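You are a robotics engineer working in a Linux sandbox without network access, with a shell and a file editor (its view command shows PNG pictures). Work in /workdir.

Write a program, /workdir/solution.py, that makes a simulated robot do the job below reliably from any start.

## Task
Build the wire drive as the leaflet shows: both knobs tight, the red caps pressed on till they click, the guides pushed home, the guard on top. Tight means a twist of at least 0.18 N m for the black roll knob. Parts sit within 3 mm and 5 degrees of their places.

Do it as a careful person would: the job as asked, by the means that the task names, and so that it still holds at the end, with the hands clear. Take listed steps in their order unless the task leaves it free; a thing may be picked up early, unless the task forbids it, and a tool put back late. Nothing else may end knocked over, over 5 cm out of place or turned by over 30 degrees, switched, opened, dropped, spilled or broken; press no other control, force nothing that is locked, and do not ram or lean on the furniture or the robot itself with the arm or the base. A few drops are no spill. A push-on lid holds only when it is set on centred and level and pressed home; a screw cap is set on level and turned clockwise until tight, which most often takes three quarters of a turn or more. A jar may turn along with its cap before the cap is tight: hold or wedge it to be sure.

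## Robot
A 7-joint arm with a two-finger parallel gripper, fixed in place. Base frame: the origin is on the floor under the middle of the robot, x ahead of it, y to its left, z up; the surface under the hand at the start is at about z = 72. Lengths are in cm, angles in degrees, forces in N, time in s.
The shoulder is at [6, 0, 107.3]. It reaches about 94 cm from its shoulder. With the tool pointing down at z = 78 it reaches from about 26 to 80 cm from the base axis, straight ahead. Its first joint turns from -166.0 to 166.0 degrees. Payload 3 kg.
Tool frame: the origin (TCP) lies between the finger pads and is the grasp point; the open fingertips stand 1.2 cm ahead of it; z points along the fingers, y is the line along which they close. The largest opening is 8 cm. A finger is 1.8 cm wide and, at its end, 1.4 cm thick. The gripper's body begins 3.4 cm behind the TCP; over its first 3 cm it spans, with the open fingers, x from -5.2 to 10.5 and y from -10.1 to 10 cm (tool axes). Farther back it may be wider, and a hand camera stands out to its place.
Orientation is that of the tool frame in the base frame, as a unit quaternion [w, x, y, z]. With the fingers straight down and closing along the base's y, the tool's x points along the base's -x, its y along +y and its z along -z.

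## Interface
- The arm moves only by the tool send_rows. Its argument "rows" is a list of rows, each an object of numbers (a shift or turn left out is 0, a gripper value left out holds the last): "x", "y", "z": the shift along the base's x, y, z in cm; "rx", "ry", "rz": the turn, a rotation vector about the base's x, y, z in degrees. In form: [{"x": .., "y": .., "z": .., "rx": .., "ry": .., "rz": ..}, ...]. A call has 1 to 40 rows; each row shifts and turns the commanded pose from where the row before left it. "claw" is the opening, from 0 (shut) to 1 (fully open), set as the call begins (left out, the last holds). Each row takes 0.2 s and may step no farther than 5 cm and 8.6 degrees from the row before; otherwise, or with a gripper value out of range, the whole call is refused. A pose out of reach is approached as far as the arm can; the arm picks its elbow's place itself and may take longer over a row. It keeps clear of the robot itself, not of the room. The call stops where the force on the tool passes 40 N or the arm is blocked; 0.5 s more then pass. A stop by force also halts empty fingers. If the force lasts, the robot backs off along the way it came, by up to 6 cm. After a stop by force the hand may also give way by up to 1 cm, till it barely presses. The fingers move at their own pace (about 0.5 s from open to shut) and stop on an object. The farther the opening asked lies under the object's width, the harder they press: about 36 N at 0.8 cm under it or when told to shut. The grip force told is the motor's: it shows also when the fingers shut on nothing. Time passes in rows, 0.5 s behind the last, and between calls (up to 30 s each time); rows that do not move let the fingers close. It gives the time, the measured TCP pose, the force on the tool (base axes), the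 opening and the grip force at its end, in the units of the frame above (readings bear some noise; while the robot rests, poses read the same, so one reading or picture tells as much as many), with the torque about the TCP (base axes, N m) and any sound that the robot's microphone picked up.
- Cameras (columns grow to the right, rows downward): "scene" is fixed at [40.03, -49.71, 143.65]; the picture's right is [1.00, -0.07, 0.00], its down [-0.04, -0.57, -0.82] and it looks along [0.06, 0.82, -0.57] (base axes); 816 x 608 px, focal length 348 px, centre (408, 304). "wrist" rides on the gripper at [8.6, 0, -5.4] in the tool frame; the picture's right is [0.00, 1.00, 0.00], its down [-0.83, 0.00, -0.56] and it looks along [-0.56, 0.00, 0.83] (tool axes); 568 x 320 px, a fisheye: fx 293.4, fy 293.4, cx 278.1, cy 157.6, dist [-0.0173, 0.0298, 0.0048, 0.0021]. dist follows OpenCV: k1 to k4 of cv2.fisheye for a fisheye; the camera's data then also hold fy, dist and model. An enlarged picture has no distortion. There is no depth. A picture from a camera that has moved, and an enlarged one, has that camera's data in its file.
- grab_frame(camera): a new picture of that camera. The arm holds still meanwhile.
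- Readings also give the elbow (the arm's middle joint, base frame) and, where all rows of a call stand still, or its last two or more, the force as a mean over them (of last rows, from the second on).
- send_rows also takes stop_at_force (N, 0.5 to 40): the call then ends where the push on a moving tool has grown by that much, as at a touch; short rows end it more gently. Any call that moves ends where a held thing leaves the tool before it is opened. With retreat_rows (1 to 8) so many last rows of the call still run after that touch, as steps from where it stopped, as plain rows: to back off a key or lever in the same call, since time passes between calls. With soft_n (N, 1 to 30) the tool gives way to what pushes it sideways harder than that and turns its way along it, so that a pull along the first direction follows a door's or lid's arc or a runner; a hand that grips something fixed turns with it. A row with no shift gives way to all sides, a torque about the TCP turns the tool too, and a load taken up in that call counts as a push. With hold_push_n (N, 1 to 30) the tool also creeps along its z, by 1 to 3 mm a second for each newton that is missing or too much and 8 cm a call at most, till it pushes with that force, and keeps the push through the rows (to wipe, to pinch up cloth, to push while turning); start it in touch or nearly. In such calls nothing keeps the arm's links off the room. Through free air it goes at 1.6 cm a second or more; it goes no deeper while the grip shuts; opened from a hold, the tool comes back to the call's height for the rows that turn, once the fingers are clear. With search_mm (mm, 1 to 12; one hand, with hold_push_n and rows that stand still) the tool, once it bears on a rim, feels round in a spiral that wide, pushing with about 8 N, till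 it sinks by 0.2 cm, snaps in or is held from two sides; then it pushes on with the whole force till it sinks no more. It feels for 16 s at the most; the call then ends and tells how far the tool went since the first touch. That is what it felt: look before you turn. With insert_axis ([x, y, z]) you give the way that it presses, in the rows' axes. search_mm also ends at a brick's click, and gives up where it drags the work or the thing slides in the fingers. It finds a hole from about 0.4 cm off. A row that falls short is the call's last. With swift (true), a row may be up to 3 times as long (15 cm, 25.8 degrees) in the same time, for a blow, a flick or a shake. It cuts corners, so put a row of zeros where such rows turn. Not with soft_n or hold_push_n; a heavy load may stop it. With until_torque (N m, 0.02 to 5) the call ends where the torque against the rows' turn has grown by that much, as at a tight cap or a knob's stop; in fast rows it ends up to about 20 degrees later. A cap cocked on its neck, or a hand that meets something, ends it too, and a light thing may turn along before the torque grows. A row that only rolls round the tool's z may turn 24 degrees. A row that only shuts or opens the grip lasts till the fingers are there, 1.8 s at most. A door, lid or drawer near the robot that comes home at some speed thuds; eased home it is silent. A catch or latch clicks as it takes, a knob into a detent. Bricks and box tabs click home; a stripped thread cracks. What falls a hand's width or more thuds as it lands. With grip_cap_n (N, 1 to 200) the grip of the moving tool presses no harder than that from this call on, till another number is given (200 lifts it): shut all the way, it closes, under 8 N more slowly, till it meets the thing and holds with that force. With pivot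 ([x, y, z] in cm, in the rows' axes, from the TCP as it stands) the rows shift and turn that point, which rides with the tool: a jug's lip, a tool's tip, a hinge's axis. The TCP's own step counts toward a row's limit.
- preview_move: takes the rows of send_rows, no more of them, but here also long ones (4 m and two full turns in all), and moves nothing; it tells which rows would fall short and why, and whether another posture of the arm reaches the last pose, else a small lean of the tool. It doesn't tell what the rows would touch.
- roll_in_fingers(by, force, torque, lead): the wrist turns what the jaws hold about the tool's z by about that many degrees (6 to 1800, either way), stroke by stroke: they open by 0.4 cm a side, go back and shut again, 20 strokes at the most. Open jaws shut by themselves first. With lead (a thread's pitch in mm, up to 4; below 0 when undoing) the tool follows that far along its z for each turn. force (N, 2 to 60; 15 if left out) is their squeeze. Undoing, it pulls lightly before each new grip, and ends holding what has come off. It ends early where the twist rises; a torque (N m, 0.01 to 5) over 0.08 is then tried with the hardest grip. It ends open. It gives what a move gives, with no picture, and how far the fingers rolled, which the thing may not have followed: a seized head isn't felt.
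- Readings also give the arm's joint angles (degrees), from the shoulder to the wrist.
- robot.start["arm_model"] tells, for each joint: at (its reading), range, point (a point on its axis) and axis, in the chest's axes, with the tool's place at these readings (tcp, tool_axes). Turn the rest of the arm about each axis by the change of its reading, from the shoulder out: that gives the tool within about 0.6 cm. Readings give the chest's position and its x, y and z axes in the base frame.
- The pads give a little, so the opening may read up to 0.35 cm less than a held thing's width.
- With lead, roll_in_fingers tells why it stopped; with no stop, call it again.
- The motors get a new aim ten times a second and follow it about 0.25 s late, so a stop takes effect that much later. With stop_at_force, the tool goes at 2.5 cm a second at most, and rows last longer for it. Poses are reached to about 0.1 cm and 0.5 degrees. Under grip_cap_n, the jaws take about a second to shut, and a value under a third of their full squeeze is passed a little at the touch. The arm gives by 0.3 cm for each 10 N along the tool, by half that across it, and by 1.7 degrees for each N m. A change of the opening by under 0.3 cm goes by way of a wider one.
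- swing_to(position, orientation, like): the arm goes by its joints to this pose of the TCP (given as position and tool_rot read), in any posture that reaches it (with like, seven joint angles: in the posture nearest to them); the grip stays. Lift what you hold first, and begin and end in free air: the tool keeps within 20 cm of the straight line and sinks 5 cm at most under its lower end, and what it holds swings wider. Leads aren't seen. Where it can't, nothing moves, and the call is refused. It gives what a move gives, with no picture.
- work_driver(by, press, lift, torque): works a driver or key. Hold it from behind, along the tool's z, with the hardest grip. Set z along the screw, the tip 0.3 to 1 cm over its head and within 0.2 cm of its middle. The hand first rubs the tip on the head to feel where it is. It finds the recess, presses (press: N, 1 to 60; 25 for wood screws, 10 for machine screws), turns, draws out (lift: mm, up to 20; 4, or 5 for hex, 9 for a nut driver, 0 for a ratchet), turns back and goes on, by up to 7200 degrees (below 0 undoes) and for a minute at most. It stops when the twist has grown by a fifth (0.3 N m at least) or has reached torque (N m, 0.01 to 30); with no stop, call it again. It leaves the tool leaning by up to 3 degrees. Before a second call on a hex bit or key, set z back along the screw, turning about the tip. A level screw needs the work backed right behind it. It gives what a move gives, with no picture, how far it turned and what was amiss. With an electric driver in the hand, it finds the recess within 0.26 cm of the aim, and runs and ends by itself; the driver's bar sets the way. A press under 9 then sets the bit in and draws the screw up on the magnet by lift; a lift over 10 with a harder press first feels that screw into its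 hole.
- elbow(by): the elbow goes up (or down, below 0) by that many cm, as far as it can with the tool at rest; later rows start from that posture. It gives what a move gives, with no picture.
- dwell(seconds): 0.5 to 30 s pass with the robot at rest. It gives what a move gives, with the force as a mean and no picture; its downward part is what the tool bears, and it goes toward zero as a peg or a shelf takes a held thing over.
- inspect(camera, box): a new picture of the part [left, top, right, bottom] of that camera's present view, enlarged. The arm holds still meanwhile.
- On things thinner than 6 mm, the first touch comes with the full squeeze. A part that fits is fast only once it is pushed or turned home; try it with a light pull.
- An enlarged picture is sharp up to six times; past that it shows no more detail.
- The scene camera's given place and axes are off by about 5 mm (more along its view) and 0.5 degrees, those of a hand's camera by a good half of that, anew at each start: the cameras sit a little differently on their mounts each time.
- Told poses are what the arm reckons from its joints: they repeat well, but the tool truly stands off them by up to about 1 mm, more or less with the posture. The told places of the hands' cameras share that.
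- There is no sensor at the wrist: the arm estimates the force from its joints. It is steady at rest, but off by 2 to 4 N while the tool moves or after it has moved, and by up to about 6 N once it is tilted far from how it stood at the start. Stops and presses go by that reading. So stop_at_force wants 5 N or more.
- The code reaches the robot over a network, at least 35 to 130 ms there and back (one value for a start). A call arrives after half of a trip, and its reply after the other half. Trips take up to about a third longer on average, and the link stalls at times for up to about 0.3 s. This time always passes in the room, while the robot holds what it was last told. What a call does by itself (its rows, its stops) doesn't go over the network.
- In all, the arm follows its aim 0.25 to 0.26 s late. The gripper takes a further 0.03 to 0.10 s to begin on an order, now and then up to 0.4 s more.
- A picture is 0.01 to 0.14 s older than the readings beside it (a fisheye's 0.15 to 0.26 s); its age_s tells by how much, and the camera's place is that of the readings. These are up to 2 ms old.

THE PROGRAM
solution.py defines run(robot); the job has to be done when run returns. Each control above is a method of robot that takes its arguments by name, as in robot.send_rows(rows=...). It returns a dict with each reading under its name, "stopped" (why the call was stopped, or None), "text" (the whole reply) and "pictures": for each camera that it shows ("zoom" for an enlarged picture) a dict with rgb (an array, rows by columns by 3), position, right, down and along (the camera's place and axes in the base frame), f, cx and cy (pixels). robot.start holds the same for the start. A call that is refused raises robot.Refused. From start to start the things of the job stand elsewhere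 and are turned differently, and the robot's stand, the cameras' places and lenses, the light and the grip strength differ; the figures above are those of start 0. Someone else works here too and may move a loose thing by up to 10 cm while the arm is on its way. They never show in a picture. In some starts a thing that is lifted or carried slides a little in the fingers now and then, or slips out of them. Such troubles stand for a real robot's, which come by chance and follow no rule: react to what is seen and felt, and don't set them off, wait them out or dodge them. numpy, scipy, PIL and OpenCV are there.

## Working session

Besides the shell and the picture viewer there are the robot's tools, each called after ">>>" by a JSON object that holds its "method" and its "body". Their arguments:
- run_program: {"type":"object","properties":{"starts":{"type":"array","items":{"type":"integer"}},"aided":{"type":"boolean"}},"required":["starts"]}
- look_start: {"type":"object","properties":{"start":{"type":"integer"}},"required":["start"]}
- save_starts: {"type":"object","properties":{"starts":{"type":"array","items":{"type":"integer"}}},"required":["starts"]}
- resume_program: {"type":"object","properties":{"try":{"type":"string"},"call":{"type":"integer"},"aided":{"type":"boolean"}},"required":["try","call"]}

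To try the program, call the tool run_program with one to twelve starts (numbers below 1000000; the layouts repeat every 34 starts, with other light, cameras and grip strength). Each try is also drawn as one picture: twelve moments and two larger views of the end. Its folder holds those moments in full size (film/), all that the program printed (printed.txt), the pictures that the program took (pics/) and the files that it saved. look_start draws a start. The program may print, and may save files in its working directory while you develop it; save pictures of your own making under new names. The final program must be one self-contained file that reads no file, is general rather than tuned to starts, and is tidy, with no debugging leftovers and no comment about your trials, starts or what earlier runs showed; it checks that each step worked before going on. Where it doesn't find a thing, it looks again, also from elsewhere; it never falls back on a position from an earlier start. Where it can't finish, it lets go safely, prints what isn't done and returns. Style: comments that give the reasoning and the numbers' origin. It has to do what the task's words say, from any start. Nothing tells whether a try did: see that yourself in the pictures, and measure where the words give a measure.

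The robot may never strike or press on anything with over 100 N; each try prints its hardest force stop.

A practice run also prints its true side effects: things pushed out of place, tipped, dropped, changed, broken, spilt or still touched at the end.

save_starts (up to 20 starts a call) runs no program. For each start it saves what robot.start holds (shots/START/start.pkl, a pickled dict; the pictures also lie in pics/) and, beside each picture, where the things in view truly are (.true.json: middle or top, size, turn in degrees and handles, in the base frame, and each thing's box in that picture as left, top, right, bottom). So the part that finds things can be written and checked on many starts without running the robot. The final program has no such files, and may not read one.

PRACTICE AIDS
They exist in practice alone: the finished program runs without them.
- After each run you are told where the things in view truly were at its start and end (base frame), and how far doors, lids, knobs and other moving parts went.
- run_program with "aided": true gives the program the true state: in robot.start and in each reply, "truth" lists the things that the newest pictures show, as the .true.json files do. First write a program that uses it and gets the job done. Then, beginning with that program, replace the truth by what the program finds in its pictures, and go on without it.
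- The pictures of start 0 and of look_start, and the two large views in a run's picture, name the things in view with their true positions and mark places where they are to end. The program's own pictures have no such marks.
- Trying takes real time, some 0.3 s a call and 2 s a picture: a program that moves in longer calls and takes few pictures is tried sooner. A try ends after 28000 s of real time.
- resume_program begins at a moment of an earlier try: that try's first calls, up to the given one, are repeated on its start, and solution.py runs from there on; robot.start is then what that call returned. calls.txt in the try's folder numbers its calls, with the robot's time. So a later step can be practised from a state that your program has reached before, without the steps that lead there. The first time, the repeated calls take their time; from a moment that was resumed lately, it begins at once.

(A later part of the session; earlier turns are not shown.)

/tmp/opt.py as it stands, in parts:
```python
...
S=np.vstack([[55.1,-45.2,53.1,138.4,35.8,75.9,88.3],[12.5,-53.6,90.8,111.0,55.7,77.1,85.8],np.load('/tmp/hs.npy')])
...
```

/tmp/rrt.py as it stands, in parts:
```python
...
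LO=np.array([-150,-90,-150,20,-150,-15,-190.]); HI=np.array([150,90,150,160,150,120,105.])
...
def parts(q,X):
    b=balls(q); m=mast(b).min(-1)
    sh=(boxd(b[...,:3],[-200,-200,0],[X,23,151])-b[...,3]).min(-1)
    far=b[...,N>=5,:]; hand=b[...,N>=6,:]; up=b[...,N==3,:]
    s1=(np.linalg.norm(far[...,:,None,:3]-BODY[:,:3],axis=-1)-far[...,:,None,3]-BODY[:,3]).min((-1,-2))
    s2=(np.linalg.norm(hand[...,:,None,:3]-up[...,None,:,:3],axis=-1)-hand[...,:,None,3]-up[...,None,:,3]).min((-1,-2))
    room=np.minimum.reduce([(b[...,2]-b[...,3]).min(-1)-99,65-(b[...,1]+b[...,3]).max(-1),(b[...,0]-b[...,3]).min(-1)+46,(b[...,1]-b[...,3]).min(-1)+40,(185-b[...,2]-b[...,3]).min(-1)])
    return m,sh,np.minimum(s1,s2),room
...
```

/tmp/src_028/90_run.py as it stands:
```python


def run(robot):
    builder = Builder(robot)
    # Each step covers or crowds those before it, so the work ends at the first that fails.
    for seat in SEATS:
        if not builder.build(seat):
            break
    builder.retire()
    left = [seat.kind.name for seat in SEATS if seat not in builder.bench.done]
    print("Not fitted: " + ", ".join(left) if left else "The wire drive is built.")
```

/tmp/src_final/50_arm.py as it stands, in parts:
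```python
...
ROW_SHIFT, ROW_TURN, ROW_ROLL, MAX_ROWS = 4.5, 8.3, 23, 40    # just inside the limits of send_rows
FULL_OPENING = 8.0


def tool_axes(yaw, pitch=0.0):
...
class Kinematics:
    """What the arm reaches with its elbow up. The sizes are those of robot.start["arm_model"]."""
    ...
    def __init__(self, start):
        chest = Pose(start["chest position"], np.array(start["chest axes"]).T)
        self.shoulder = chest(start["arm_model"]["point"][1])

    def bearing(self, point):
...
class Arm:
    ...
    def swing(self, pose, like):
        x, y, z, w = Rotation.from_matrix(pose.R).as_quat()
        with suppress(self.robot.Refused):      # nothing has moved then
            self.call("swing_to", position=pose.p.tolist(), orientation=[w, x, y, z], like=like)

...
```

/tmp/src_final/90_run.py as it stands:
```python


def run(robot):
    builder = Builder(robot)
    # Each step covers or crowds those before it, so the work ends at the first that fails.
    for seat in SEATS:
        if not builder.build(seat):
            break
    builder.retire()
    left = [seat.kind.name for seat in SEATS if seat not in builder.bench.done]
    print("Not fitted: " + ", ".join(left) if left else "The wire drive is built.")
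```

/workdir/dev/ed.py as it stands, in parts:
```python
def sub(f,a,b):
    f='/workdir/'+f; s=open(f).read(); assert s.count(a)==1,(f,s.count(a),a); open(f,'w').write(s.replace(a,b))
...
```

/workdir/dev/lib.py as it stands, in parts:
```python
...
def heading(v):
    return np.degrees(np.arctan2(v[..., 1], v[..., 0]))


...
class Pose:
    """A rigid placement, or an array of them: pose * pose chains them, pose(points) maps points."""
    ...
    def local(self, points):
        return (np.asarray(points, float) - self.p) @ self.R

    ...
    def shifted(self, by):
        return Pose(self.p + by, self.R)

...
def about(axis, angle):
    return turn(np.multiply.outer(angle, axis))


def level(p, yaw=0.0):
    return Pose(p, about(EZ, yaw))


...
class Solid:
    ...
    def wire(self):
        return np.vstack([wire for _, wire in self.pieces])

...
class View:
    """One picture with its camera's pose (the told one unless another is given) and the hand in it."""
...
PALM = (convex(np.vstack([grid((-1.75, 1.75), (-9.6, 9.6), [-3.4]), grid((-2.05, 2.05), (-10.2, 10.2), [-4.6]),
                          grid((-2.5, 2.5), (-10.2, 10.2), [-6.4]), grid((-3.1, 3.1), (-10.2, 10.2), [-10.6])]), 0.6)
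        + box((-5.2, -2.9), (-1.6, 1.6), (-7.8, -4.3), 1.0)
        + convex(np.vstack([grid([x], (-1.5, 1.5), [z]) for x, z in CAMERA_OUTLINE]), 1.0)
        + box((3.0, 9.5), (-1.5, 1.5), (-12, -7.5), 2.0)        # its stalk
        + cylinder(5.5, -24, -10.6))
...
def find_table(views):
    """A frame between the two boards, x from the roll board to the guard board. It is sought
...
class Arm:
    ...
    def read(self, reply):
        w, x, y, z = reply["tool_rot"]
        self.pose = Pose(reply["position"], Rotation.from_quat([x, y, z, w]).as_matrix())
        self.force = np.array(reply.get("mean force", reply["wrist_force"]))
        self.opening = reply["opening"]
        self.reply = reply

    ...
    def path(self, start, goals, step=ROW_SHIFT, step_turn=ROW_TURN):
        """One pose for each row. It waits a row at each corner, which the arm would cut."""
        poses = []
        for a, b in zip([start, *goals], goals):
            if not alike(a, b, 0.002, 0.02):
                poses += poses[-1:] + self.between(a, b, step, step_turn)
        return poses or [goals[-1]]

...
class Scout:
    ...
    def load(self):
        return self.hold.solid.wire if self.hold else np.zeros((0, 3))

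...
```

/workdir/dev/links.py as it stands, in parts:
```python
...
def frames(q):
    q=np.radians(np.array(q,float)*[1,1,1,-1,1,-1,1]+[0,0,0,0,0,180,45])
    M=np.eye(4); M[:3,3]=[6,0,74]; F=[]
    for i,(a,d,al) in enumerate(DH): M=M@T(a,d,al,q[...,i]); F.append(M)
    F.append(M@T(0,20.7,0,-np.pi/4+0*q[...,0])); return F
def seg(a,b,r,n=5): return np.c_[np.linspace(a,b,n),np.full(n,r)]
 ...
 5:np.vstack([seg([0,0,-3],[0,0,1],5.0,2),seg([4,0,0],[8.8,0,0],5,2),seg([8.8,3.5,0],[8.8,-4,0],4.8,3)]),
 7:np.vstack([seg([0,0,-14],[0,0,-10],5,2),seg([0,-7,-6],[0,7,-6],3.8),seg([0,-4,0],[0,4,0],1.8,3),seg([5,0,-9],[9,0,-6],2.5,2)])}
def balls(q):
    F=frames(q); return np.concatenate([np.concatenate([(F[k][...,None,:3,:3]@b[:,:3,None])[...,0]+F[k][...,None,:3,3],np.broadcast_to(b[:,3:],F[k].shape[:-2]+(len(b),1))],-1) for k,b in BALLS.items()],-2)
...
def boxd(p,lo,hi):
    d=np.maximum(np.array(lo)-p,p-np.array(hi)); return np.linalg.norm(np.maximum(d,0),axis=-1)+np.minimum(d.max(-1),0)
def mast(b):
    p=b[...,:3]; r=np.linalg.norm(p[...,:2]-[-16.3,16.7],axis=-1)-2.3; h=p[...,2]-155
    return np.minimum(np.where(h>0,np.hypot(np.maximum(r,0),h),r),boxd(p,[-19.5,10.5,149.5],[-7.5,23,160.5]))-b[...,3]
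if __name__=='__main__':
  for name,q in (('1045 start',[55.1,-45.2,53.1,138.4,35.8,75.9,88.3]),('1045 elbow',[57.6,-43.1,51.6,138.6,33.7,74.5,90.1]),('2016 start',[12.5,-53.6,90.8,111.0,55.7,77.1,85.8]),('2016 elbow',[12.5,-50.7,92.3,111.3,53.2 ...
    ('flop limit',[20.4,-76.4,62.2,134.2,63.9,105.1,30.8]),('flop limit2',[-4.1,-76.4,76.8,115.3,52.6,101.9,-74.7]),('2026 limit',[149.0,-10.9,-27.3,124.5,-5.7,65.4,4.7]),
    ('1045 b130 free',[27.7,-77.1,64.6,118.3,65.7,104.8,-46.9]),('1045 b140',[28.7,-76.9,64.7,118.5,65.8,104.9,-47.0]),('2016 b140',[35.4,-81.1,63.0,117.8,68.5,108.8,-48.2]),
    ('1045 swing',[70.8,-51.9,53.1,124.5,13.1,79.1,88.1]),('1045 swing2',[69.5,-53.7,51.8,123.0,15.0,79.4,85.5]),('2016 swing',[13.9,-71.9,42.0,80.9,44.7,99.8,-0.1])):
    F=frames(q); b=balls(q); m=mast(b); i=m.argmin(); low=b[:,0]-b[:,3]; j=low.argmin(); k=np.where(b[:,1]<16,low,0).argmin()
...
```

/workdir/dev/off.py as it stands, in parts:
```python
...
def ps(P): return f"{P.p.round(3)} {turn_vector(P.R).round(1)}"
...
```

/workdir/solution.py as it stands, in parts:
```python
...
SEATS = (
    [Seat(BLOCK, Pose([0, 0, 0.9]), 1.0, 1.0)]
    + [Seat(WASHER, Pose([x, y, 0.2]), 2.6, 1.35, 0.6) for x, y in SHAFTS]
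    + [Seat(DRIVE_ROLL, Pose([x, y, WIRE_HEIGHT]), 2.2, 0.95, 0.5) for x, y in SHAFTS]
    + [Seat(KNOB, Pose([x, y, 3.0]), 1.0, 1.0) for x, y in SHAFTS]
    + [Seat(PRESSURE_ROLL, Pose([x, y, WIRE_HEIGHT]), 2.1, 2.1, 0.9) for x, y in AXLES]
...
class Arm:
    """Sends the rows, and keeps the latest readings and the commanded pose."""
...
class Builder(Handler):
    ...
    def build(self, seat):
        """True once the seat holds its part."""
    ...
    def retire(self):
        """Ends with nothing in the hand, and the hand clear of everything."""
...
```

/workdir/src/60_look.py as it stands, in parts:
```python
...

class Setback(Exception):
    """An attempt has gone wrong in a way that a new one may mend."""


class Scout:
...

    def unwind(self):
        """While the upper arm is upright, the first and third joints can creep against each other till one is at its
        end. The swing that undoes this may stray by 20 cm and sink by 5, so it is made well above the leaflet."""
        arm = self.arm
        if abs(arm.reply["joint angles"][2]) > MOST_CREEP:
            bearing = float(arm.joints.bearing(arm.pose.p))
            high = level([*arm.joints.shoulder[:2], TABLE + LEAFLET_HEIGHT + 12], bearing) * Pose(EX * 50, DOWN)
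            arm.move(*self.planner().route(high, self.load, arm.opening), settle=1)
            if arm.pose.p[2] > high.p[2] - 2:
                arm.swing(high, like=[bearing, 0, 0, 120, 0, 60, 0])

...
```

```bash
cd /workdir; export OMP_NUM_THREADS=1 OPENBLAS_NUM_THREADS=1; cat > /tmp/opt2.py <<'E'
import sys; sys.path.insert(0,'/tmp')
from opt import *
p=np.load('/tmp/p_36_1.npy')
V=np.array([[32,-58,62,118,35,82,75],p[1],p[3],p[6],p[7],p[8]]); END=np.array([50,-20,0,110,0,70,0.])
def ext(b): return (boxd(b[...,:3],[-200,-200,0],[-32,21,151])-b[...,3])
t=np.linspace(0,1,9)[1:]
SS=S[:14]; m0=mast(balls(SS)).min(-1); e0=ext(balls(SS)).min(-1)
def res(x):
    V=np.vstack([x.reshape(-1,7),END]); qs=np.vstack([a+np.outer(t,b-a) for a,b in zip(V,V[1:])]+[V[:1]])
    m,sh,s,room=parts(qs,-32); b=balls(qs)
    te=t[1:-1:2]; qe=SS[:,None]+te[:,None]*(V[0]-SS)[:,None]; be=balls(qe)
    return np.r_[3*np.minimum(0,mast(b)-2.0).ravel(),np.minimum(0,ext(b)).ravel(),3*np.minimum(0,s-4),3*np.minimum(0,room-1),
       2*np.minimum(0,mast(be)-(m0[:,None]+te*(1.5-m0[:,None]))[...,None]).ravel(),.3*np.minimum(0,ext(be)-np.minimum(0,e0)[:,None,None]).ravel(),
       (0.012*np.diff(V,axis=0)*W).ravel(),np.minimum(0,V-LO-3).ravel(),np.minimum(0,HI-3-V).ravel()]
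r=least_squares(res,V.ravel(),max_nfev=120,diff_step=1e-4,x_scale=5); V=np.vstack([r.x.reshape(-1,7).round(),END]); print(r.cost); np.save('/tmp/V.npy',V)
for a,b in zip(V,V[1:]):
    qs=np.linspace(a,b,40); F=frames(a); print(a,'elbow',F[3][:3,3].round(),'wrist',F[4][:3,3].round(),'tcp',F[7][:3,3].round(),'mast',mast(balls(qs)).min().round(1),'extent',(-32+ext(balls(qs)).min()).round(1),np.min(parts(qs,-32)[2:],1).round(1))
print([(float(mast(balls(q)).min().round(1)),float(mast(balls(np.linspace(q,V[0],20)[3:])).min().round(1)),float((-32+ext(balls(q)).min()).round(1)),float((-32+ext(balls(np.linspace(q,V[0],20))).min()).round(1))) for q in S])
E
time python3 /tmp/opt2.py
```

```text
0.8537171650677453
[ 32. -70.  69. 133. -15.  82.  75.] elbow [-22.  -9. 121.] wrist [-20.  30. 125.] tcp [  2.  37. 121.] mast 2.0 extent -32.1 [18.3  5.4]
[ 38. -55.  59. 107. -28.  76.  52.] elbow [-17.  -9. 129.] wrist [-26.  26. 144.] tcp [-10.  42. 142.] mast 2.0 extent -32.0 [23.8  6.8]
[ 36. -55.  50.  91. -46.  69.  31.] elbow [-16.  -8. 130.] wrist [-27.  20. 154.] tcp [-13.  36. 163.] mast 2.0 extent -32.1 [26.2  5.9]
[ 32. -55.  45.  81. -47.  70. -11.] elbow [-16.  -7. 130.] wrist [-27.  17. 160.] tcp [-13.  30. 171.] mast 2.0 extent -32.0 [27.3  0.7]
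[ 40. -60.  23.  71. -31.  88. -18.] elbow [-14. -13. 130.] wrist [-24.  -4. 167.] tcp [ -6.   6. 175.] mast 2.0 extent -28.5 [26.8  0.7]
[ 41. -47.   3.  86. -23.  94. -23.] elbow [ -7. -11. 135.] wrist [  5.   2. 170.] tcp [ 25.   9. 164.] mast 3.9 extent -18.7 [23.3  1.7]
[(-0.5, 0.7, -25.9, -32.1), (0.9, 1.7, -32.8, -34.4), (0.1, 0.4, -31.5, -32.1), (0.2, 0.6, -31.5, -32.8), (-0.1, 0.2, -34.1, -34.4), (0.1, 0.3, -35.0, -35.1), (0.1, 0.4, -27.6, -32.1), (0.1, 0.8, -31.3, -33.2), (0.0, 0.4, -33.0, -33.2), (-0.0, 0.0, -31.7, -33.0), (0.2, 0.7, -32.4, -32.6), (0.3, 0.7, -35.3, -35.3), (0.1, 0.5, -32.9, -33.0), (0.2, 0.6, -34.2, -34.2), (0.2, 0.7, -31.9, -34.0), (0.2, 0.5, -33.6, -33.8), (0.0, 0.5, -32.1, -32.3), (0.0, 0.7, -29.2, -32.1), (0.3, 0.7, -31.4, -33.0), (0.1, 1.0, -31.5, -33.2), (-0.0, 0.4, -29.2, -32.1), (0.2, 0.5, -30.9, -32.1), (-0.0, 0.4, -30.7, -32.1), (0.1, 0.6, -31.3, -32.1), (0.2, 1.3, -31.9, -33.3), (0.2, 0.3, -32.1, -33.1), (0.2, 1.4, -31.8, -33.9), (0.0, 0.4, -33.8, -34.0), (-0.0, 0.6, -33.2, -33.2), (0.1, 0.5, -33.9, -33.9), (0.3, 0.5, -33.0, -34.0), (0.2, 1.4, -28.8, -32.1), (0.2, 1.4, -33.7, -35.2), (0.3, 1.2, -34.0, -35.4), (0.1, 1.3, -31.9, -33.3), (0.0, 0.4, -33.7, -33.7), (0.1, 1.0, -33.6, -34.8), (0.2, 0.7, -33.3, -33.4), (-0.1, -0.0, -31.5, -32.7), (0.1, 0.1, -31.6, -32.5), (0.1, 0.7, -33.8, -33.8), (0.3, 0.9, -31.9, -32.9)]
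real	0m15.360s
user	0m15.175s
sys	0m0.112s
```

```bash
cd /workdir; grep -n "def about\|def heading\|def turn\b\|def turn(" -A6 src/10_geometry.py | head -50; sed -n 60,100p src/30_models.py; grep -n "def find_table" -A32 src/40_survey.py; sed -n 1,40p src/00_head.py; sed -n 1,30p src/80_assemble.py
```

```text
10:def turn(vector):
11-    """Rotation matrix of a rotation vector given in degrees."""
12-    return Rotation.from_rotvec(vector, degrees=True).as_matrix()
13-
14-
15-def turn_vector(matrix):
16-    return Rotation.from_matrix(matrix).as_rotvec(degrees=True)
--
31:def heading(v):
32-    return np.degrees(np.arctan2(v[..., 1], v[..., 0]))
33-
34-
35-def angle_between(a, b):
36-    return np.degrees(np.arccos(np.clip(dot(unit(a), unit(b)), -1, 1)))
37-
--
82:def about(axis, angle):
83-    return turn(np.multiply.outer(angle, axis))
84-
85-
86-def level(p, yaw=0.0):
87-    return Pose(p, about(EZ, yaw))
88-
def rails(x, y):
    return box((x - 0.8, x + 0.8), (y - 1.1, y + 1.1), (0, 0.3))


def leaflet_shape():
    """Its origin is the middle of its foot. The sheet leans back from there, on a prop."""
    ruled = [((-20.1, y), (20.1, y)) for y in (0.9, 9.9, 18.9)] + [((x, 0.9), (x, 27.9)) for x in (-20.1, -10.05, 20.1)]
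    ruled += [((x, 9.9), (x, 27.9)) for x in (0, 10.05)] + [((5, 0.9), (5, 9.9))]
    edges = [rectangle((-21, 21), (0, 30.6), 0, 24)] + [line([*a, 0], [*b, 0], 12) for a, b in ruled]
    tent = convex(np.vstack([grid((-21, 21), (0.2, 19.3), [0]), grid((-21, 21), [15.7], [LEAFLET_HEIGHT])]), 2)
    return Shape([moved_edges(SHEET, np.vstack(edges))], solids=[tent])


def bin_shape():
    """The laundry bin: its origin is the middle of its floor. The pictures show the side towards the boards."""
    edges = [line([-12.2, -13, z], [-12.2, 13, z], 30) for z in (0, 6)]
    edges += [line([-10, y, z], [0, y, z], 15) for y in (-15.4, 15.4) for z in (0, 6)]
    laundry = box((-8, 8), (-11, 11), (6, 8), 2)
    return Shape(edges, solids=[box((-12.2, 12.2), (-15.4, 15.4), (0, 6), 2), laundry])


LEAFLET_HEIGHT = 26.5
SHEET = Pose([0, 0, 0.2], turn(EX * 59.4))
LEAFLET = leaflet_shape()
BIN = bin_shape()
HOUSING = housing_shape()
ROLL_BOARD = board_shape(
    [peg(x, -10, 0.75, 0.6, 1.4) + peg(x, -3.5, 0.6, 0.5, 1.4) + cylinder(0.3, 0, 0.8, x, 3.5) for x in (-4.2, 4.2)]
    + [box((2.7, 5.7), (8.8, 11.2), (0, 1.0)), rails(-5.1, 10.1)])
GUARD_BOARD = board_shape(
    [peg(x, -10, 0.5, 0.4, 1.1) for x in (-4.5, 4.5)] + [rails(1.1, -4)]
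    + [box((x - 0.4, x + 0.4), (3, 11), (0, 0.75)) for x in (-5, 5)])


@dataclass(eq=False)
class Kind:
    """A sort of part. Its origin is its middle, and it goes into its seat along its -z."""
    name: str
    colour: str
    shape: Shape
    half_height: float
26:def find_table(views):
27-    """A frame between the two boards, x from the roll board to the guard board. It is sought
28-    in a plan of 1 cm cells, as the place with wood at both boards and none around them."""
29-    ticks, wood = np.arange(-110, 111), 0
30-    cells = grid(ticks, ticks, [BOARD_TOP])
31-    for view in views:
32-        pixels = view.pixels(cells).reshape(len(ticks), -1, 2)
33-        wood = np.maximum(wood, sample(np.float32(wood_map(view, table_colour([view]))), pixels) * view.inside(pixels))
34-    options, window = [], grid(np.arange(-38, 39), np.arange(-38, 39), [0]).reshape(77, 77, 3)
35-    for yaw in range(0, 360, 3):
36-        u, v, _ = np.moveaxis(abs(window @ about(EZ, yaw)), -1, 0)
37-        outside = np.maximum(abs(u - BOARD_OFFSET) - 8.5, v - 13.5)
38-        rating = cv2.filter2D(wood, -1, np.select([outside < 0, outside < 4], [1.0, -1.0]))
39-        rating = np.where(abs(wrap(heading(cells) - yaw - 90)) < 60, rating.ravel(), -1)      # y points away
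40-        options.append((rating.max(), yaw, cells[rating.argmax()]))
41-    _, yaw, middle = max(options, key=lambda option: option[0])
42-    return level([*middle[:2], TABLE], yaw)
43-
44-
45-def find_shape(shape, around, reach, yaws, views, screens=Solid(), step=0.4, play=0.2):
46-    """Finds a level thing by its edges, within reach of a pose and turned from it by about one
47-    of the yaws. `play` is the doubt about its height, with which that about its tilt grows."""
48-    ticks = np.arange(-reach, reach + 0.01, step)
49-    shifts, guesses = grid(ticks, ticks, [0]), []
50-    for yaw in yaws:
51-        pose = spun(around, yaw)
52-        rating = sum(rate_shifts(shape, pose, view, shifts, 0.4 * step, screens) for view in views)
53-        guesses.append((rating.max(), pose.shifted(shifts[rating.argmax()])))
54-    spread, reaches = [1, 1, play, 25 * play ** 2, 25 * play ** 2, 5], [1.5 * step, step, 0.3, 0.2, 0.12, 0.1]
55-    guesses.sort(key=lambda guess: -guess[0])
56-    return best_fit(fit(shape, pose, views, spread, reaches, screens) for _, pose in guesses[:5])
57-
58-
"""Builds the wire drive in the leaflet's order."""

from contextlib import suppress
from copy import copy
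from dataclasses import dataclass
from functools import cached_property
from itertools import compress

import cv2
import numpy as np
from scipy.spatial import ConvexHull, cKDTree
from scipy.spatial.transform import Rotation


# ---------------------------------------------------------------------------
# Fitting parts to the housing
# ---------------------------------------------------------------------------

ATTEMPTS = 20
# Places tried round the measured one: along the camera's view, where that is the less sure, and across it.
HOPS = [(0, 0), (0.08, 0), (-0.08, 0), (0, 0.06), (0, -0.06), (0, 0), (0.16, 0), (-0.16, 0), (0, 0.13), (0, -0.13),
        (0.25, 0), (-0.25, 0)]
PUSH = 13               # N; a cap clicks at 10
PITCH = 0.1             # of the knobs' thread
THREAD = 6 * 360        # degrees from the first touch to the seat
FEEL = 72               # degrees over which the twist is felt
TIGHT = 0.18            # N m
CLUTCH = 36             # N of grip at most; the pads slip on a knob at about 0.009 N m for each N
SCREW_HEIGHT = 4.55     # of the TCP over the plate: the pads on the knob's head, the fingers' backs clear of the pins


class Builder(Handler):
    def __init__(self, robot):
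        super().__init__(robot)
        self.mishaps = Setback, robot.Refused, ValueError       # the last: a fit or a plan with nothing to go on
        self.way_out = np.zeros(3)      # the shift that frees a part that is on its way in
        self.placed = None              # a part that has been let go in its seat, till it is seen to be home
        self.fast = False               # whether the hand has felt that part to be home, clicked or tight
        self.friction = None            # the twist that the wrist reads while the present knob runs freely

    def line_up(self, place, gap, radius):
        """Measures housing and part in one picture. Gives the tool pose that has the part at that place in it."""
```

```bash
cd /workdir; export OMP_NUM_THREADS=1 OPENBLAS_NUM_THREADS=1; cat > /tmp/e.py <<'E'
from ed import *
sub('src/50_arm.py','''        chest = Pose(start["chest position"], np.array(start["chest axes"]).T)
        self.shoulder = chest(start["arm_model"]["point"][1])
''','''        self.chest, self.model = Pose(start["chest position"], np.array(start["chest axes"]).T), start["arm_model"]
        self.shoulder = self.chest(self.model["point"][1])

    def forward(self, angles):
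        """The tool's pose at these joint angles."""
        model = self.model
        pose = Pose(model["tcp"], np.array(model["tool_axes"]).T)
        for point, axis, angle in list(zip(model["point"], model["axis"], angles - model["at"]))[::-1]:
            pose = Pose(point, about(axis, angle)) * pose.shifted(-np.array(point))
        return self.chest * pose

    @property
    def starts_hooked(self):
        """Whether the forearm starts behind the mast. Its casing runs 8 cm left of the line from elbow to wrist."""
        elbow, wrist = self.chest([self.model["point"][3], self.model["point"][5]])
        along, left, _ = level(elbow, heading(wrist - elbow)).local(MAST)
        return along > 0 and abs(left) < 8 or along > 0 and -16 < left < 0
''')
sub('src/50_arm.py','''        return along > 0 and abs(left) < 8 or along > 0 and -16 < left < 0
''','''        return along > 0 and -20 < left < 8
''')
sub('src/50_arm.py','''FULL_OPENING = 8.0
''','''FULL_OPENING = 8.0
MAST = np.array([-16.3, 16.7, 0])      # on the robot's base plate; the head on it ends at z = 161
''')
sub('src/60_look.py','''

class Setback(Exception):''','''# Joint angles that lead the arm from behind its mast over that one's head. They are worked out from the sizes of the
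# links: these keep 2 cm off the mast and, below the top of the shelf, ahead of REARMOST.
OVER_THE_MAST = [(32, -70, 69, 133, -15, 82, 75), (38, -55, 59, 107, -28, 76, 52), (36, -55, 50, 91, -46, 69, 31),
                 (32, -55, 45, 81, -47, 70, -11), (40, -60, 23, 71, -31, 88, -18), (41, -47, 3, 86, -23, 94, -23),
                 (50, -20, 0, 110, 0, 70, 0)]
REARMOST = -32.1, 10, 0
SHELF_FRONT = -57.5     # along the table's frame; the shelf stands beside the table's left end


class Setback(Exception):''')
sub('src/60_look.py','''    def unwind(self):
''','''    def unhook(self):
        """Brings an arm that starts behind its mast, and so can't reach the table, to the front. True once it is there.
        A swing doesn't heed the room, so each is kept too short to stray, and is checked."""
        arm = self.arm
        if not arm.joints.starts_hooked:
            return True
        if find_table([View(picture) for picture in arm.robot.start["pictures"].values()]).local(REARMOST)[0] < SHELF_FRONT + 2:
            return False
        for a, b in pairwise(np.array([arm.reply["joint angles"], *OVER_THE_MAST])):
            for angles in np.linspace(a, b, int(abs(b - a)[:6].max() / 5) + 2)[1:]:
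                arm.swing(arm.joints.forward(angles), like=angles.tolist())
                if arm.reply["stopped"] or abs(angles - arm.reply["joint angles"]).max() > 12:
                    return False
        return True

    def unwind(self):
''')
sub('src/00_head.py','from itertools import compress','from itertools import compress, pairwise')
E
PYTHONPATH=$PYTHONPATH:/workdir/dev python3 /tmp/e.py; python3 --version; dev/build.sh; cat > /tmp/t4.py <<'E'
import sys; sys.path.insert(0,'/workdir/dev')
from links import *
H=[]
for i in list(range(34))+list(range(2000,2060))+[1045,195,1079]:
    s=pickle.load(open(f'shots/{i}/start.pkl','rb')); k=Kinematics(s)
    e,w=k.chest([k.model["point"][3],k.model["point"][5]]); al,left,_=level(e,heading(w-e)).local(MAST)
    if al>0: H.append((round(left,1),round(al),i))
    if k.starts_hooked:
        t=find_table([View(p) for p in s['pictures'].values()]); print(i,'hooked',ps(t),t.local(REARMOST))
        for q in OVER_THE_MAST:
            P=k.forward(np.array(q,float)); F=frames(q)[7]; print('   ',P.p.round(1),(P.p-F[:3,3]).round(2),abs(P.R-F[:3,:3]).max().round(3))
print(sorted(H)[:12])
E
python3 /tmp/t4.py
```

```text
Python 3.13.15
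2016 hooked [14. 60. 72.] [0. 0. 0.] [-46.1 -50.  -72. ]
    [  1.6  36.7 120.9] [-0.   -0.01  0.01] 1.953
    [-10.4  42.3 142. ] [ 0.   -0.01  0.01] 1.834
    [-13.3  35.7 163.2] [-0.   -0.01  0.01] 1.679
    [-13.   29.6 171.3] [-0.   -0.01  0.01] 1.683
    [ -6.    6.1 175.2] [ 0.   -0.01  0.01] 1.496
    [ 24.9   9.2 163.6] [ 0.01 -0.01  0.01] 1.535
    [ 38.6  38.8 131.6] [ 0.01 -0.01  0.01] 1.532
1045 hooked [19. 55. 72.] [0. 0. 0.] [-51.1 -45.  -72. ]
    [  1.6  36.7 120.9] [ 0.01  0.02 -0.01] 1.953
    [-10.4  42.3 142. ] [ 0.    0.02 -0.01] 1.834
    [-13.3  35.7 163.2] [-0.    0.02 -0.01] 1.679
    [-13.   29.6 171.3] [-0.    0.02 -0.01] 1.683
    [ -6.    6.2 175.2] [-0.    0.02 -0.01] 1.496
    [ 24.9   9.3 163.6] [ 0.    0.01 -0.01] 1.535
    [ 38.6  38.8 131.6] [ 0.01  0.01 -0.01] 1.532
[(np.float64(-5.8), 14, 2016), (np.float64(3.4), 29, 1045), (np.float64(12.1), 15, 2026), (np.float64(12.1), 20, 28), (np.float64(12.4), 11, 10), (np.float64(12.5), 20, 25), (np.float64(12.6), 20, 2052), (np.float64(12.7), 19, 2000), (np.float64(13.1), 21, 2046), (np.float64(13.1), 23, 29), (np.float64(13.4), 23, 2032), (np.float64(13.5), 17, 11)]
```

```bash
cd /workdir; export OMP_NUM_THREADS=1 OPENBLAS_NUM_THREADS=1; python3 - <<'E'
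import sys; sys.path.insert(0,'/workdir/dev')
from links import *
print(frames([55.1,-45.2,53.1,138.4,35.8,75.9,88.3])[7].round(2))
print(frames([50,-20,0,110,0,70,0])[7].round(2))
k=Kinematics(pickle.load(open('shots/1045/start.pkl','rb'))); print(k.forward(np.array([50,-20,0,110,0,70,0.])).R.round(2))
print(PALM.wire.min(0),PALM.wire.max(0))
for pl,w in PALM.pieces: print(w.min(0),w.max(0))
E
```

```text
[[  1.    -0.     0.   -13.65]
 [ -0.    -1.    -0.    36.03]
 [  0.     0.    -1.   109.49]
 [  0.     0.     0.     1.  ]]
[[  0.6    0.77   0.22  38.59]
 [  0.72  -0.64   0.26  38.83]
 [  0.34   0.    -0.94 131.62]
 [  0.     0.     0.     1.  ]]
[[-0.6  -0.77  0.22]
 [-0.72  0.64  0.26]
 [-0.34  0.   -0.94]]
[ -5.5 -10.2 -24. ] [11.1 10.2 -3.4]
[ -3.1 -10.2 -10.6] [ 3.1 10.2 -3.4]
[-5.2 -1.6 -7.8] [-2.9  1.6 -4.3]
[ 7.6 -1.5 -8.2] [11.1   1.5  -4.85]
[  3.   -1.5 -12. ] [ 9.5  1.5 -7.5]
[ -5.5  -5.5 -24. ] [  5.5   5.5 -10.6]
```

```bash
cd /workdir; export OMP_NUM_THREADS=1 OPENBLAS_NUM_THREADS=1; sed -i 's/-np.pi\/4+0\*q/3*np.pi\/4+0*q/; s/seg(\[5,0,-9\],\[9,0,-6\],2.5,2)/seg([5,0,-10],[9.3,0,-6.5],2.8,3),seg([-4,0,-6],[-4,0,-6],2.2,1),seg([0,-8,-8],[0,8,-8],3.8)/' dev/links.py; python3 - <<'E'
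import re
s=open('/tmp/opt2.py').read()
s=s.replace("V=np.array([[32,-58,62,118,35,82,75],p[1],p[3],p[6],p[7],p[8]]);","V=np.load('/tmp/V.npy')[:-1];")
s=s.replace("3*np.minimum(0,mast(b)-2.0).ravel()","3*np.minimum(0,mast(b)-np.where(N>=6,3.5,2.0)).ravel()")
open('/tmp/opt2.py','w').write(s)
E
python3 /tmp/opt2.py | cut -c1-600; python3 /tmp/t4.py | head -3
```

```text
1.1079380856673002
[ 34. -70.  58. 125. -31.  77.  68.] elbow [-21. -10. 122.] wrist [-21.  27. 135.] tcp [ -1.  37. 136.] mast 1.9 extent -31.9 [20.3  5.4]
[ 31. -56.  56.  94. -54.  63. -14.] elbow [-18.  -6. 129.] wrist [-28.  25. 150.] tcp [-16.  41. 160.] mast 2.6 extent -31.8 [25.8  4.9]
[ 28. -55.  51.  84. -48.  55.  39.] elbow [-17.  -5. 130.] wrist [-28.  22. 156.] tcp [-18.  38. 168.] mast 3.1 extent -32.4 [27.   3.7]
[ 23. -58.  45.  77. -31.  48.  -9.] elbow [-18.  -4. 129.] wrist [-29.  19. 159.] tcp [-22.  35. 173.] mast 2.4 extent -32.6 [27.7  1.1]
[ 47. -52.  30.  65. -51. 107.  -8.] elbow [-11. -12. 132.] wrist [-24.  -3. 168.] tcp [ -3.   3. 173.] mast 1.8 extent -25.5 [27.  1.]
[ 56. -45.   7.  85. -18.  56.  21.] elbow [ -4. -13. 135.] wrist [  2.   4. 170.] tcp [ 15.  21. 177.] mast 1.6 extent -16.9 [23.3  1.3]
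[(-0.5, 0.6, -25.9, -31.7), (0.9, 1.8, -32.8, -34.6), (0.1, 0.4, -31.5, -31.7), (0.2, 0.6, -31.5, -33.0), (-0.1, 0.2, -34.1, -34.3), (0.1, 0.1, -35.0, -35.0), (0.1, 0.5, -27.6, -31.7), (0.1, 0.8, -31.3, -33.3), (0.0, 0.5, -33.0, -33.3), (-0.0, 0.0, -31.7, -33.2), (0.2, 0.9, -32.4, -32.5), (0.3, 0.7, -35.3, -35.3), (0.1, 0.5, -32.9, -32.9), (0.2, 0.6, -34.2, -34.2), (0.2, 0.5, -31.9, -34.0), (0.2, 0.5, -33.6, -33.9), (0.0, 0.6, -32.1, -32.2), (0.0, 0.7, -29.2, -31.7), (0.3, 0.7, -31.4, -33.2), (0.1, 1.0, -31.5, -33.4), (-0.0, 0.5, -29.2, -31.7), (0.2, 0.5, -30.9, -31.7), (-0.0, 0.4, -30.7, -31.
2016 hooked [14. 60. 72.] [0. 0. 0.] [-46.1 -50.  -72. ]
    [  1.6  36.7 120.9] [-0.   -0.01  0.01] 0.0
    [-10.4  42.3 142. ] [ 0.   -0.01  0.01] 0.0
```

```bash
cd /workdir; export OMP_NUM_THREADS=1 OPENBLAS_NUM_THREADS=1; python3 - <<'E'
s=open('/tmp/opt2.py').read()
s=s.replace("V=np.load('/tmp/V.npy')[:-1];","V=np.array([[34,-66,60,125,0,78,68],[34,-57,56,100,-35,66,50],[30,-55,50,85,-48,58,35],[28,-57,43,75,-45,55,25],[42,-54,25,68,-35,60,15],[50,-42,5,85,-18,62,5.]]);")
s=s.replace("np.linspace(0,1,9)[1:]","np.linspace(0,1,15)[1:]").replace("t[1:-1:2]","t[2:-1:4]").replace("0.012*np.diff(V,axis=0)*W","0.03*np.diff(V,axis=0)*[1,1,1,1,.7,.7,.7]").replace("3.5,2.0","3.0,2.0")
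open('/tmp/opt2.py','w').write(s)
E
python3 /tmp/opt2.py | cut -c1-600
```

```text
2.163013344100901
[ 28. -60.  67. 113. -42.  49.  35.] elbow [-20.  -5. 126.] wrist [-25.  33. 135.] tcp [-14.  52. 139.] mast 1.9 extent -32.0 [22.7  6.3]
[ 28. -58.  58.  99. -37.  50.  33.] elbow [-19.  -5. 128.] wrist [-26.  28. 147.] tcp [-17.  48. 153.] mast 3.1 extent -32.1 [25.   4.2]
[ 26. -58.  51.  86. -36.  50.  26.] elbow [-18.  -5. 128.] wrist [-28.  23. 154.] tcp [-20.  41. 166.] mast 2.8 extent -32.4 [26.8  4.2]
[ 25. -58.  41.  76. -32.  51.  17.] elbow [-18.  -5. 129.] wrist [-28.  16. 161.] tcp [-20.  30. 176.] mast 2.9 extent -31.5 [27.8  1.5]
[ 39. -61.  22.  74. -24.  70.   8.] elbow [-15. -13. 129.] wrist [-23.  -3. 166.] tcp [ -9.   9. 179.] mast 1.8 extent -28.7 [26.8  0.9]
[ 46. -46.   5.  86. -14.  73.   5.] elbow [ -6. -12. 135.] wrist [  4.   4. 170.] tcp [ 21.  18. 170.] mast 2.6 extent -18.2 [23.3  1.2]
[(-0.5, 0.4, -25.9, -32.0), (0.9, 1.6, -32.8, -34.4), (0.1, 0.1, -31.5, -32.2), (0.2, 0.8, -31.5, -32.7), (-0.1, 0.2, -34.1, -34.5), (0.1, 0.2, -35.0, -35.1), (0.1, 1.0, -27.6, -32.0), (0.1, 0.9, -31.3, -33.1), (0.0, 0.5, -33.0, -33.7), (-0.0, 0.1, -31.7, -33.2), (0.2, 0.5, -32.4, -32.8), (0.3, 0.5, -35.3, -35.3), (0.1, 0.3, -32.9, -33.2), (0.2, 0.5, -34.2, -34.3), (0.2, 0.6, -31.9, -33.8), (0.2, 0.6, -33.6, -34.1), (0.0, 0.3, -32.1, -32.6), (0.0, 0.1, -29.2, -32.0), (0.3, 0.9, -31.4, -32.9), (0.1, 0.9, -31.5, -33.3), (-0.0, 0.0, -29.2, -32.0), (0.2, 0.1, -30.9, -32.0), (-0.0, 0.1, -30.7, -32.
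```

```bash
cd /workdir; export OMP_NUM_THREADS=1 OPENBLAS_NUM_THREADS=1; cat > /tmp/e.py <<'E'
from ed import *
sub('src/60_look.py','''OVER_THE_MAST = [(32, -70, 69, 133, -15, 82, 75), (38, -55, 59, 107, -28, 76, 52), (36, -55, 50, 91, -46, 69, 31),
                 (32, -55, 45, 81, -47, 70, -11), (40, -60, 23, 71, -31, 88, -18), (41, -47, 3, 86, -23, 94, -23),
                 (50, -20, 0, 110, 0, 70, 0)]
REARMOST = -32.1, 10, 0
''','''OVER_THE_MAST = [(28, -60, 67, 113, -42, 49, 35), (26, -58, 51, 86, -36, 50, 26), (25, -58, 41, 76, -32, 51, 17),
                 (39, -61, 22, 74, -24, 70, 8), (46, -46, 5, 86, -14, 73, 5), (50, -20, 0, 110, 0, 70, 0)]
REARMOST = -32.4, 10, 0
''')
sub('src/60_look.py','''        if find_table([View(picture) for picture in arm.robot.start["pictures"].values()]).local(REARMOST)[0] < SHELF_FRONT + 2:
            return False
''','''        table = find_table([View(picture) for picture in arm.robot.start["pictures"].values()])
        if table.local(REARMOST)[0] < SHELF_FRONT + 2:
            return False
''')
sub('src/60_look.py','''int(abs(b - a)[:6].max() / 5) + 2)[1:]:''','''int(abs(b - a).max() / 5) + 2)[1:]:''')
sub('src/90_run.py','''    # Each step covers or crowds those before it, so the work ends at the first that fails.
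    for seat in SEATS:
        if not builder.build(seat):
            break
    builder.retire()
''','''    if builder.unhook():
        # Each step covers or crowds those before it, so the work ends at the first that fails.
        for seat in SEATS:
            if not builder.build(seat):
                break
        builder.retire()
    else:
        print("The arm is behind its mast and has no safe way round it.")
''')
E
PYTHONPATH=$PYTHONPATH:/workdir/dev python3 /tmp/e.py; dev/build.sh; python3 - <<'E'
import sys; sys.path.insert(0,'/tmp')
from opt import *
V=np.array(OVER_THE_MAST,float)
def ext(b): return (boxd(b[...,:3],[-200,-200,0],[-32,21,151])-b[...,3])
for a,b in list(zip(V,V[1:]))+[(S[0],V[0]),(S[1],V[0])]:
    qs=np.linspace(a,b,int(abs(b-a).max()/5)+2); print(mast(balls(qs)).min(-1).round(1),(-32+ext(balls(np.linspace(a,b,40))).min()).round(1))
E
cat >> solution.py <<'E'

def run(robot):
    s=Builder(robot); arm=s.arm; old=Arm.swing
    def swing(a,pose,like):
        t=a.reply['t']; old(a,pose,like)
        print(a.reply['t'],np.round(like).tolist(),np.round(np.array(a.reply['joint angles'])-like,1).tolist(),a.reply['stopped'],[l for l in a.reply.get('text','').split('\n') if ':' not in l[:16] or 'reach' in l or 'press' in l][:3],'REFUSED'*(a.reply['t']==t))
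    Arm.swing=swing
    print(s.unhook())
E
```

```text
[1.9 2.4 2.9 3.3 3.7 3.4 3.7] -32.1
[3.7 3.5 3.3 3. ] -32.4
[3.  3.1 3.  3.  3.9] -31.5
[3.9 1.9 2.3 2.4 2.6] -28.7
[2.6 3.6 5.4 8.  9.7 8.5 7.7] -18.2
[-0.5 -0.1  0.2  0.6  0.9  1.1  1.2  1.2  1.2  1.2  1.3  1.5  1.7  1.8  1.8  1.9  1.9] -32.0
[0.9 1.1 1.3 1.6 1.8 2.1 2.1 2.  2.  1.9 1.9 1.9 1.9 1.9 2.  2.1 2.2 2.3 2.4 2.5 1.9] -34.4
```

>>> {"method": "run_program", "body": {"starts": [2016]}}

```text
start 2016: the program ran to its end; ended at 12 s after 17 calls; force stops 0; side effects: none; picture: runs/040_start2016/film.png
truly, at the start (base frame, cm): wire drive housing middle [14.3, 59.2, 78.1], turned -11.0 degrees; brass thrust washer middle [-12.7, 50.5, 74.2], turned 0.0 degrees; blue drive roll middle [-8.2, 64.1, 73.8], turned -38.0 degrees; black pressure roll middle [25.3, 76.9, 72.6], turned 9.0 degrees; brass thrust washer middle [-4.3, 50.5, 74.2], turned 0.0 degrees; blue drive roll middle [-17.4, 76.5, 72.6], turned 72.0 degrees; black pressure roll middle [36.9, 47.0, 73.5], turned 178.0 degrees; white inlet guide middle [-12.3, 70.6, 73.9], turned 90.0 degrees; brass outlet guide middle [37.0, 57.1, 73.9], turned -92.0 degrees; brass guide block middle [0.6, 46.0, 73.9], turned -171.0 degrees; amber guard middle [37.6, 68.0, 75.2], turned -2.0 degrees; black roll knob middle [4.3, 49.8, 73.3], turned 87.0 degrees; red axle cap middle [26.5, 45.7, 72.7], turned -75.0 degrees; black roll knob middle [12.0, 76.2, 73.4], turned 121.0 degrees; red axle cap middle [42.9, 43.6, 72.7], turned 70.0 degrees; folded blue t-shirt middle [-36.8, 62.6, 74.9], turned 1.0 degrees
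truly, at the end (base frame, cm): wire drive housing middle [14.3, 59.2, 78.1], turned -11.0 degrees; brass thrust washer middle [-12.7, 50.5, 74.2], turned 0.0 degrees; blue drive roll middle [-8.2, 64.1, 73.8], turned -38.0 degrees; black pressure roll middle [25.3, 76.9, 72.6], turned 9.0 degrees; brass thrust washer middle [-4.3, 50.5, 74.2], turned 0.0 degrees; blue drive roll middle [-17.4, 76.5, 72.6], turned 72.0 degrees; black pressure roll middle [36.9, 47.0, 73.5], turned 178.0 degrees; white inlet guide middle [-12.3, 70.6, 73.9], turned 90.0 degrees; brass outlet guide middle [37.0, 57.1, 73.9], turned -92.0 degrees; brass guide block middle [0.6, 46.0, 73.9], turned -171.0 degrees; amber guard middle [37.6, 68.0, 75.2], turned -2.0 degrees; black roll knob middle [4.3, 49.8, 73.3], turned 87.0 degrees; red axle cap middle [26.5, 45.7, 72.7], turned -75.0 degrees; black roll knob middle [12.0, 76.2, 73.4], turned 121.0 degrees; red axle cap middle [42.9, 43.6, 72.7], turned 70.0 degrees
1.3 [13.0, -54.0, 90.0, 111.0, 51.0, 76.0, 83.0] [0.0, 0.1, -0.0, 0.2, 0.3, -0.1, -0.3] None [] 
2.2 [14.0, -54.0, 88.0, 111.0, 46.0, 74.0, 81.0] [0.0, 0.0, -0.0, 0.0, 0.1, 0.1, -0.1] None [] 
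3.1 [15.0, -55.0, 87.0, 111.0, 41.0, 73.0, 78.0] [0.1, -0.2, -0.2, 0.0, 0.2, 0.2, -0.2] None [] 
3.9 [16.0, -55.0, 86.0, 111.0, 36.0, 71.0, 76.0] [-0.1, -0.4, -0.2, -0.1, 0.5, 0.5, -0.3] None [] 
4.8 [16.0, -55.0, 85.0, 112.0, 31.0, 70.0, 73.0] [0.0, 0.6, 0.2, -0.1, -0.8, -0.2, 0.5] None [] 
5.7 [17.0, -56.0, 84.0, 112.0, 26.0, 69.0, 71.0] [-0.0, -0.4, -0.2, 0.0, 0.4, 0.2, -0.5] None [] 
6.5 [18.0, -56.0, 82.0, 112.0, 22.0, 67.0, 68.0] [-0.1, -0.4, -0.2, 0.0, 0.7, 0.3, -0.4] None [] 
7.4 [19.0, -56.0, 81.0, 112.0, 17.0, 66.0, 65.0] [0.0, 0.4, 0.1, -0.1, -0.4, 0.1, 0.2] None [] 
8.3 [19.0, -56.0, 80.0, 112.0, 12.0, 64.0, 63.0] [0.1, 0.4, 0.0, 0.0, -0.3, 0.1, 0.4] None [] 
9.2 [20.0, -57.0, 79.0, 112.0, 7.0, 63.0, 60.0] [0.1, 0.4, 0.0, 0.0, -0.3, 0.1, 0.0] None [] 
10.0 [21.0, -57.0, 78.0, 112.0, 2.0, 62.0, 58.0] [0.1, 0.1, -0.0, 0.1, -0.1, -0.0, 0.0] None [] 
10.9 [22.0, -57.0, 77.0, 112.0, -3.0, 60.0, 55.0] [0.0, 0.0, -0.0, 0.0, 0.0, 0.1, -0.2] None [] 
11.8 [23.0, -58.0, 75.0, 112.0, -8.0, 59.0, 53.0] [0.8, 2.9, 0.6, -0.2, -3.3, 0.6, 2.2] None [] 
11.8 [23.0, -58.0, 74.0, 112.0, -13.0, 57.0, 50.0] [0.0, 3.2, 1.8, -0.3, 1.6, 2.0, 4.8] None [] REFUSED
11.8 [24.0, -58.0, 73.0, 112.0, -18.0, 56.0, 48.0] [-0.7, 3.5, 3.0, -0.4, 6.5, 3.4, 7.3] None [] REFUSED
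11.8 [25.0, -59.0, 72.0, 113.0, -22.0, 55.0, 45.0] [-1.5, 3.8, 4.1, -0.5, 11.4, 4.8, 9.8] None [] REFUSED
11.8 [26.0, -59.0, 71.0, 113.0, -27.0, 53.0, 43.0] [-2.3, 4.1, 5.3, -0.6, 16.2, 6.2, 12.4] None [] REFUSED
False
```

```bash
cd /workdir; export OMP_NUM_THREADS=1 OPENBLAS_NUM_THREADS=1; python3 - <<'E'
import sys; sys.path.insert(0,'/tmp')
from opt import *
a=S[1]; b=np.array(OVER_THE_MAST[0],float); Q=np.linspace(a,b,21)
def rep(tag,q):
    B=balls(q); m=mast(B); i=np.argsort(m)[:3]; F=frames(q)
    loc=(np.linalg.inv(F[4])@np.r_[-16.3,16.7,B[i[0],2],1])[:3]
    print(tag,np.round(q),'elbow',F[3][:3,3].round(1),'wrist',F[4][:3,3].round(1),[(float(m[j].round(1)),NAMES[j],int(j)) for j in i],'mast in link5',loc.round(1))
for k in (0,4,8,11,12,13,14,17,20): rep(k,Q[k])
rep('got',Q[13]+[0.8, 2.9, 0.6, -0.2, -3.3, 0.6, 2.2])
for name,q in (('1045 start',[55.1,-45.2,53.1,138.4,35.8,75.9,88.3]),('1045 elbow',[57.6,-43.1,51.6,138.6,33.7,74.5,90.1]),('2016 elbow',[12.5,-50.7,92.3,111.3,53.2,74.9,87.1]),
    ('flop limit',[20.4,-76.4,62.2,134.2,63.9,105.1,30.8]),('flop limit2',[-4.1,-76.4,76.8,115.3,52.6,101.9,-74.7]),('2026 limit',[149.0,-10.9,-27.3,124.5,-5.7,65.4,4.7]),('1045 swing',[70.8,-51.9,53.1,124.5,13.1,79.1,88.1])): rep(name,np.array(q))
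E
```

```text
0 [ 12. -54.  91. 111.  56.  77.  86.] elbow [-20.7   2.5 126. ] wrist [-24.6  41.4 121.9] [(0.9, 4, 12), (1.1, 4, 11), (2.1, 5, 15)] mast in link5 [ -1.  -10.1 -24.9]
4 [ 16. -55.  86. 111.  36.  71.  76.] elbow [-20.8   1.1 125.9] wrist [-24.7  40.1 124.5] [(1.8, 4, 12), (2.0, 5, 15), (2.2, 5, 16)] mast in link5 [  2.5  -9.9 -23.2]
8 [ 19. -56.  81. 112.  17.  66.  65.] elbow [-20.8  -0.5 125.9] wrist [-24.8  38.6 127.1] [(2.0, 5, 16), (2.2, 5, 15), (3.0, 4, 12)] mast in link5 [  6.3  -7.8 -21.3]
11 [ 21. -57.  78. 112.   2.  62.  58.] elbow [-20.8  -1.7 125.9] wrist [-24.8  37.3 129.2] [(1.9, 5, 16), (2.5, 5, 15), (3.5, 5, 14)] mast in link5 [  7.9  -6.  -19.9]
12 [ 22. -57.  77. 112.  -3.  60.  55.] elbow [-20.7  -2.1 125.9] wrist [-24.8  36.8 129.8] [(1.9, 5, 16), (2.6, 5, 15), (3.8, 5, 14)] mast in link5 [  8.4  -5.3 -19.5]
13 [ 23. -58.  75. 112.  -8.  59.  53.] elbow [-20.7  -2.5 125.9] wrist [-24.8  36.3 130.5] [(1.9, 5, 16), (2.7, 5, 15), (4.0, 5, 14)] mast in link5 [  8.7  -4.5 -19. ]
14 [ 23. -58.  74. 112. -13.  57.  50.] elbow [-20.7  -2.9 125.9] wrist [-24.8  35.8 131.2] [(2.0, 5, 16), (2.9, 5, 15), (4.1, 5, 17)] mast in link5 [  9.1  -3.7 -18.5]
17 [ 26. -59.  71. 113. -27.  53.  43.] elbow [-20.5  -4.1 125.9] wrist [-24.8  34.2 133.2] [(2.3, 5, 16), (3.4, 5, 17), (3.5, 5, 15)] mast in link5 [  9.5  -1.2 -17. ]
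20 [ 28. -60.  67. 113. -42.  49.  35.] elbow [-20.3  -5.4 125.9] wrist [-24.7  32.5 135.2] [(1.9, 5, 18), (2.7, 5, 16), (2.8, 5, 17)] mast in link5 [  8.7   6.8 -16.1]
got [ 23. -55.  76. 112. -11.  59.  55.] elbow [-19.8  -2.4 127.1] wrist [-24.6  36.3 130.9] [(1.3, 5, 16), (2.0, 5, 15), (3.3, 5, 14)] mast in link5 [  8.2  -4.1 -19.3]
1045 start [ 55. -45.  53. 138.  36.  76.  88.] elbow [-10.2 -11.8 133.1] wrist [-13.9  27.2 130.2] [(-0.5, 5, 18), (1.0, 5, 21), (1.1, 5, 17)] mast in link5 [ -1.2   2.1 -11.2]
1045 elbow [ 58. -43.  52. 139.  34.  74.  90.] elbow [ -9.  -11.6 133.9] wrist [-13.7  27.2 130.2] [(-0.8, 5, 18), (0.5, 5, 21), (0.6, 5, 20)] mast in link5 [ -1.3   2.6 -11.3]
2016 elbow [ 12. -51.  92. 111.  53.  75.  87.] elbow [-19.9   2.7 127.1] wrist [-24.5  41.4 121.9] [(0.1, 4, 12), (0.4, 4, 11), (1.4, 5, 14)] mast in link5 [ -0.9  -9.4 -25.3]
flop limit [ 20. -76.  62. 134.  64. 105.  31.] elbow [-24.5  -3.6 118.5] wrist [-12.3  32.4 128.7] [(-1.4, 5, 16), (0.6, 5, 15), (1.2, 5, 17)] mast in link5 [  0.6  -4.3 -15.9]
flop limit2 [ -4. -76.  77. 115.  53. 102. -75.] elbow [-23.6  10.2 116.6] wrist [-10.2  46.5 122.9] [(-1.1, 4, 11), (-0.4, 4, 10), (0.2, 4, 12)] mast in link5 [  2.7 -10.3 -28.6]
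2026 limit [149. -11. -27. 124.  -6.  65.   5.] elbow [  6.9   3.9 139.7] wrist [-14.1  35.9 131.1] [(-0.5, 5, 19), (-0.1, 5, 18), (0.1, 5, 20)] mast in link5 [  0.4  12.7 -15.9]
1045 swing [ 71. -52.  53. 124.  13.  79.  88.] elbow [ -7.4 -18.4 130.7] wrist [-26.5  14.9 138.6] [(1.3, 8, 50), (2.1, 8, 38), (2.2, 6, 30)] mast in link5 [14.1 -4.4 -2.6]
```

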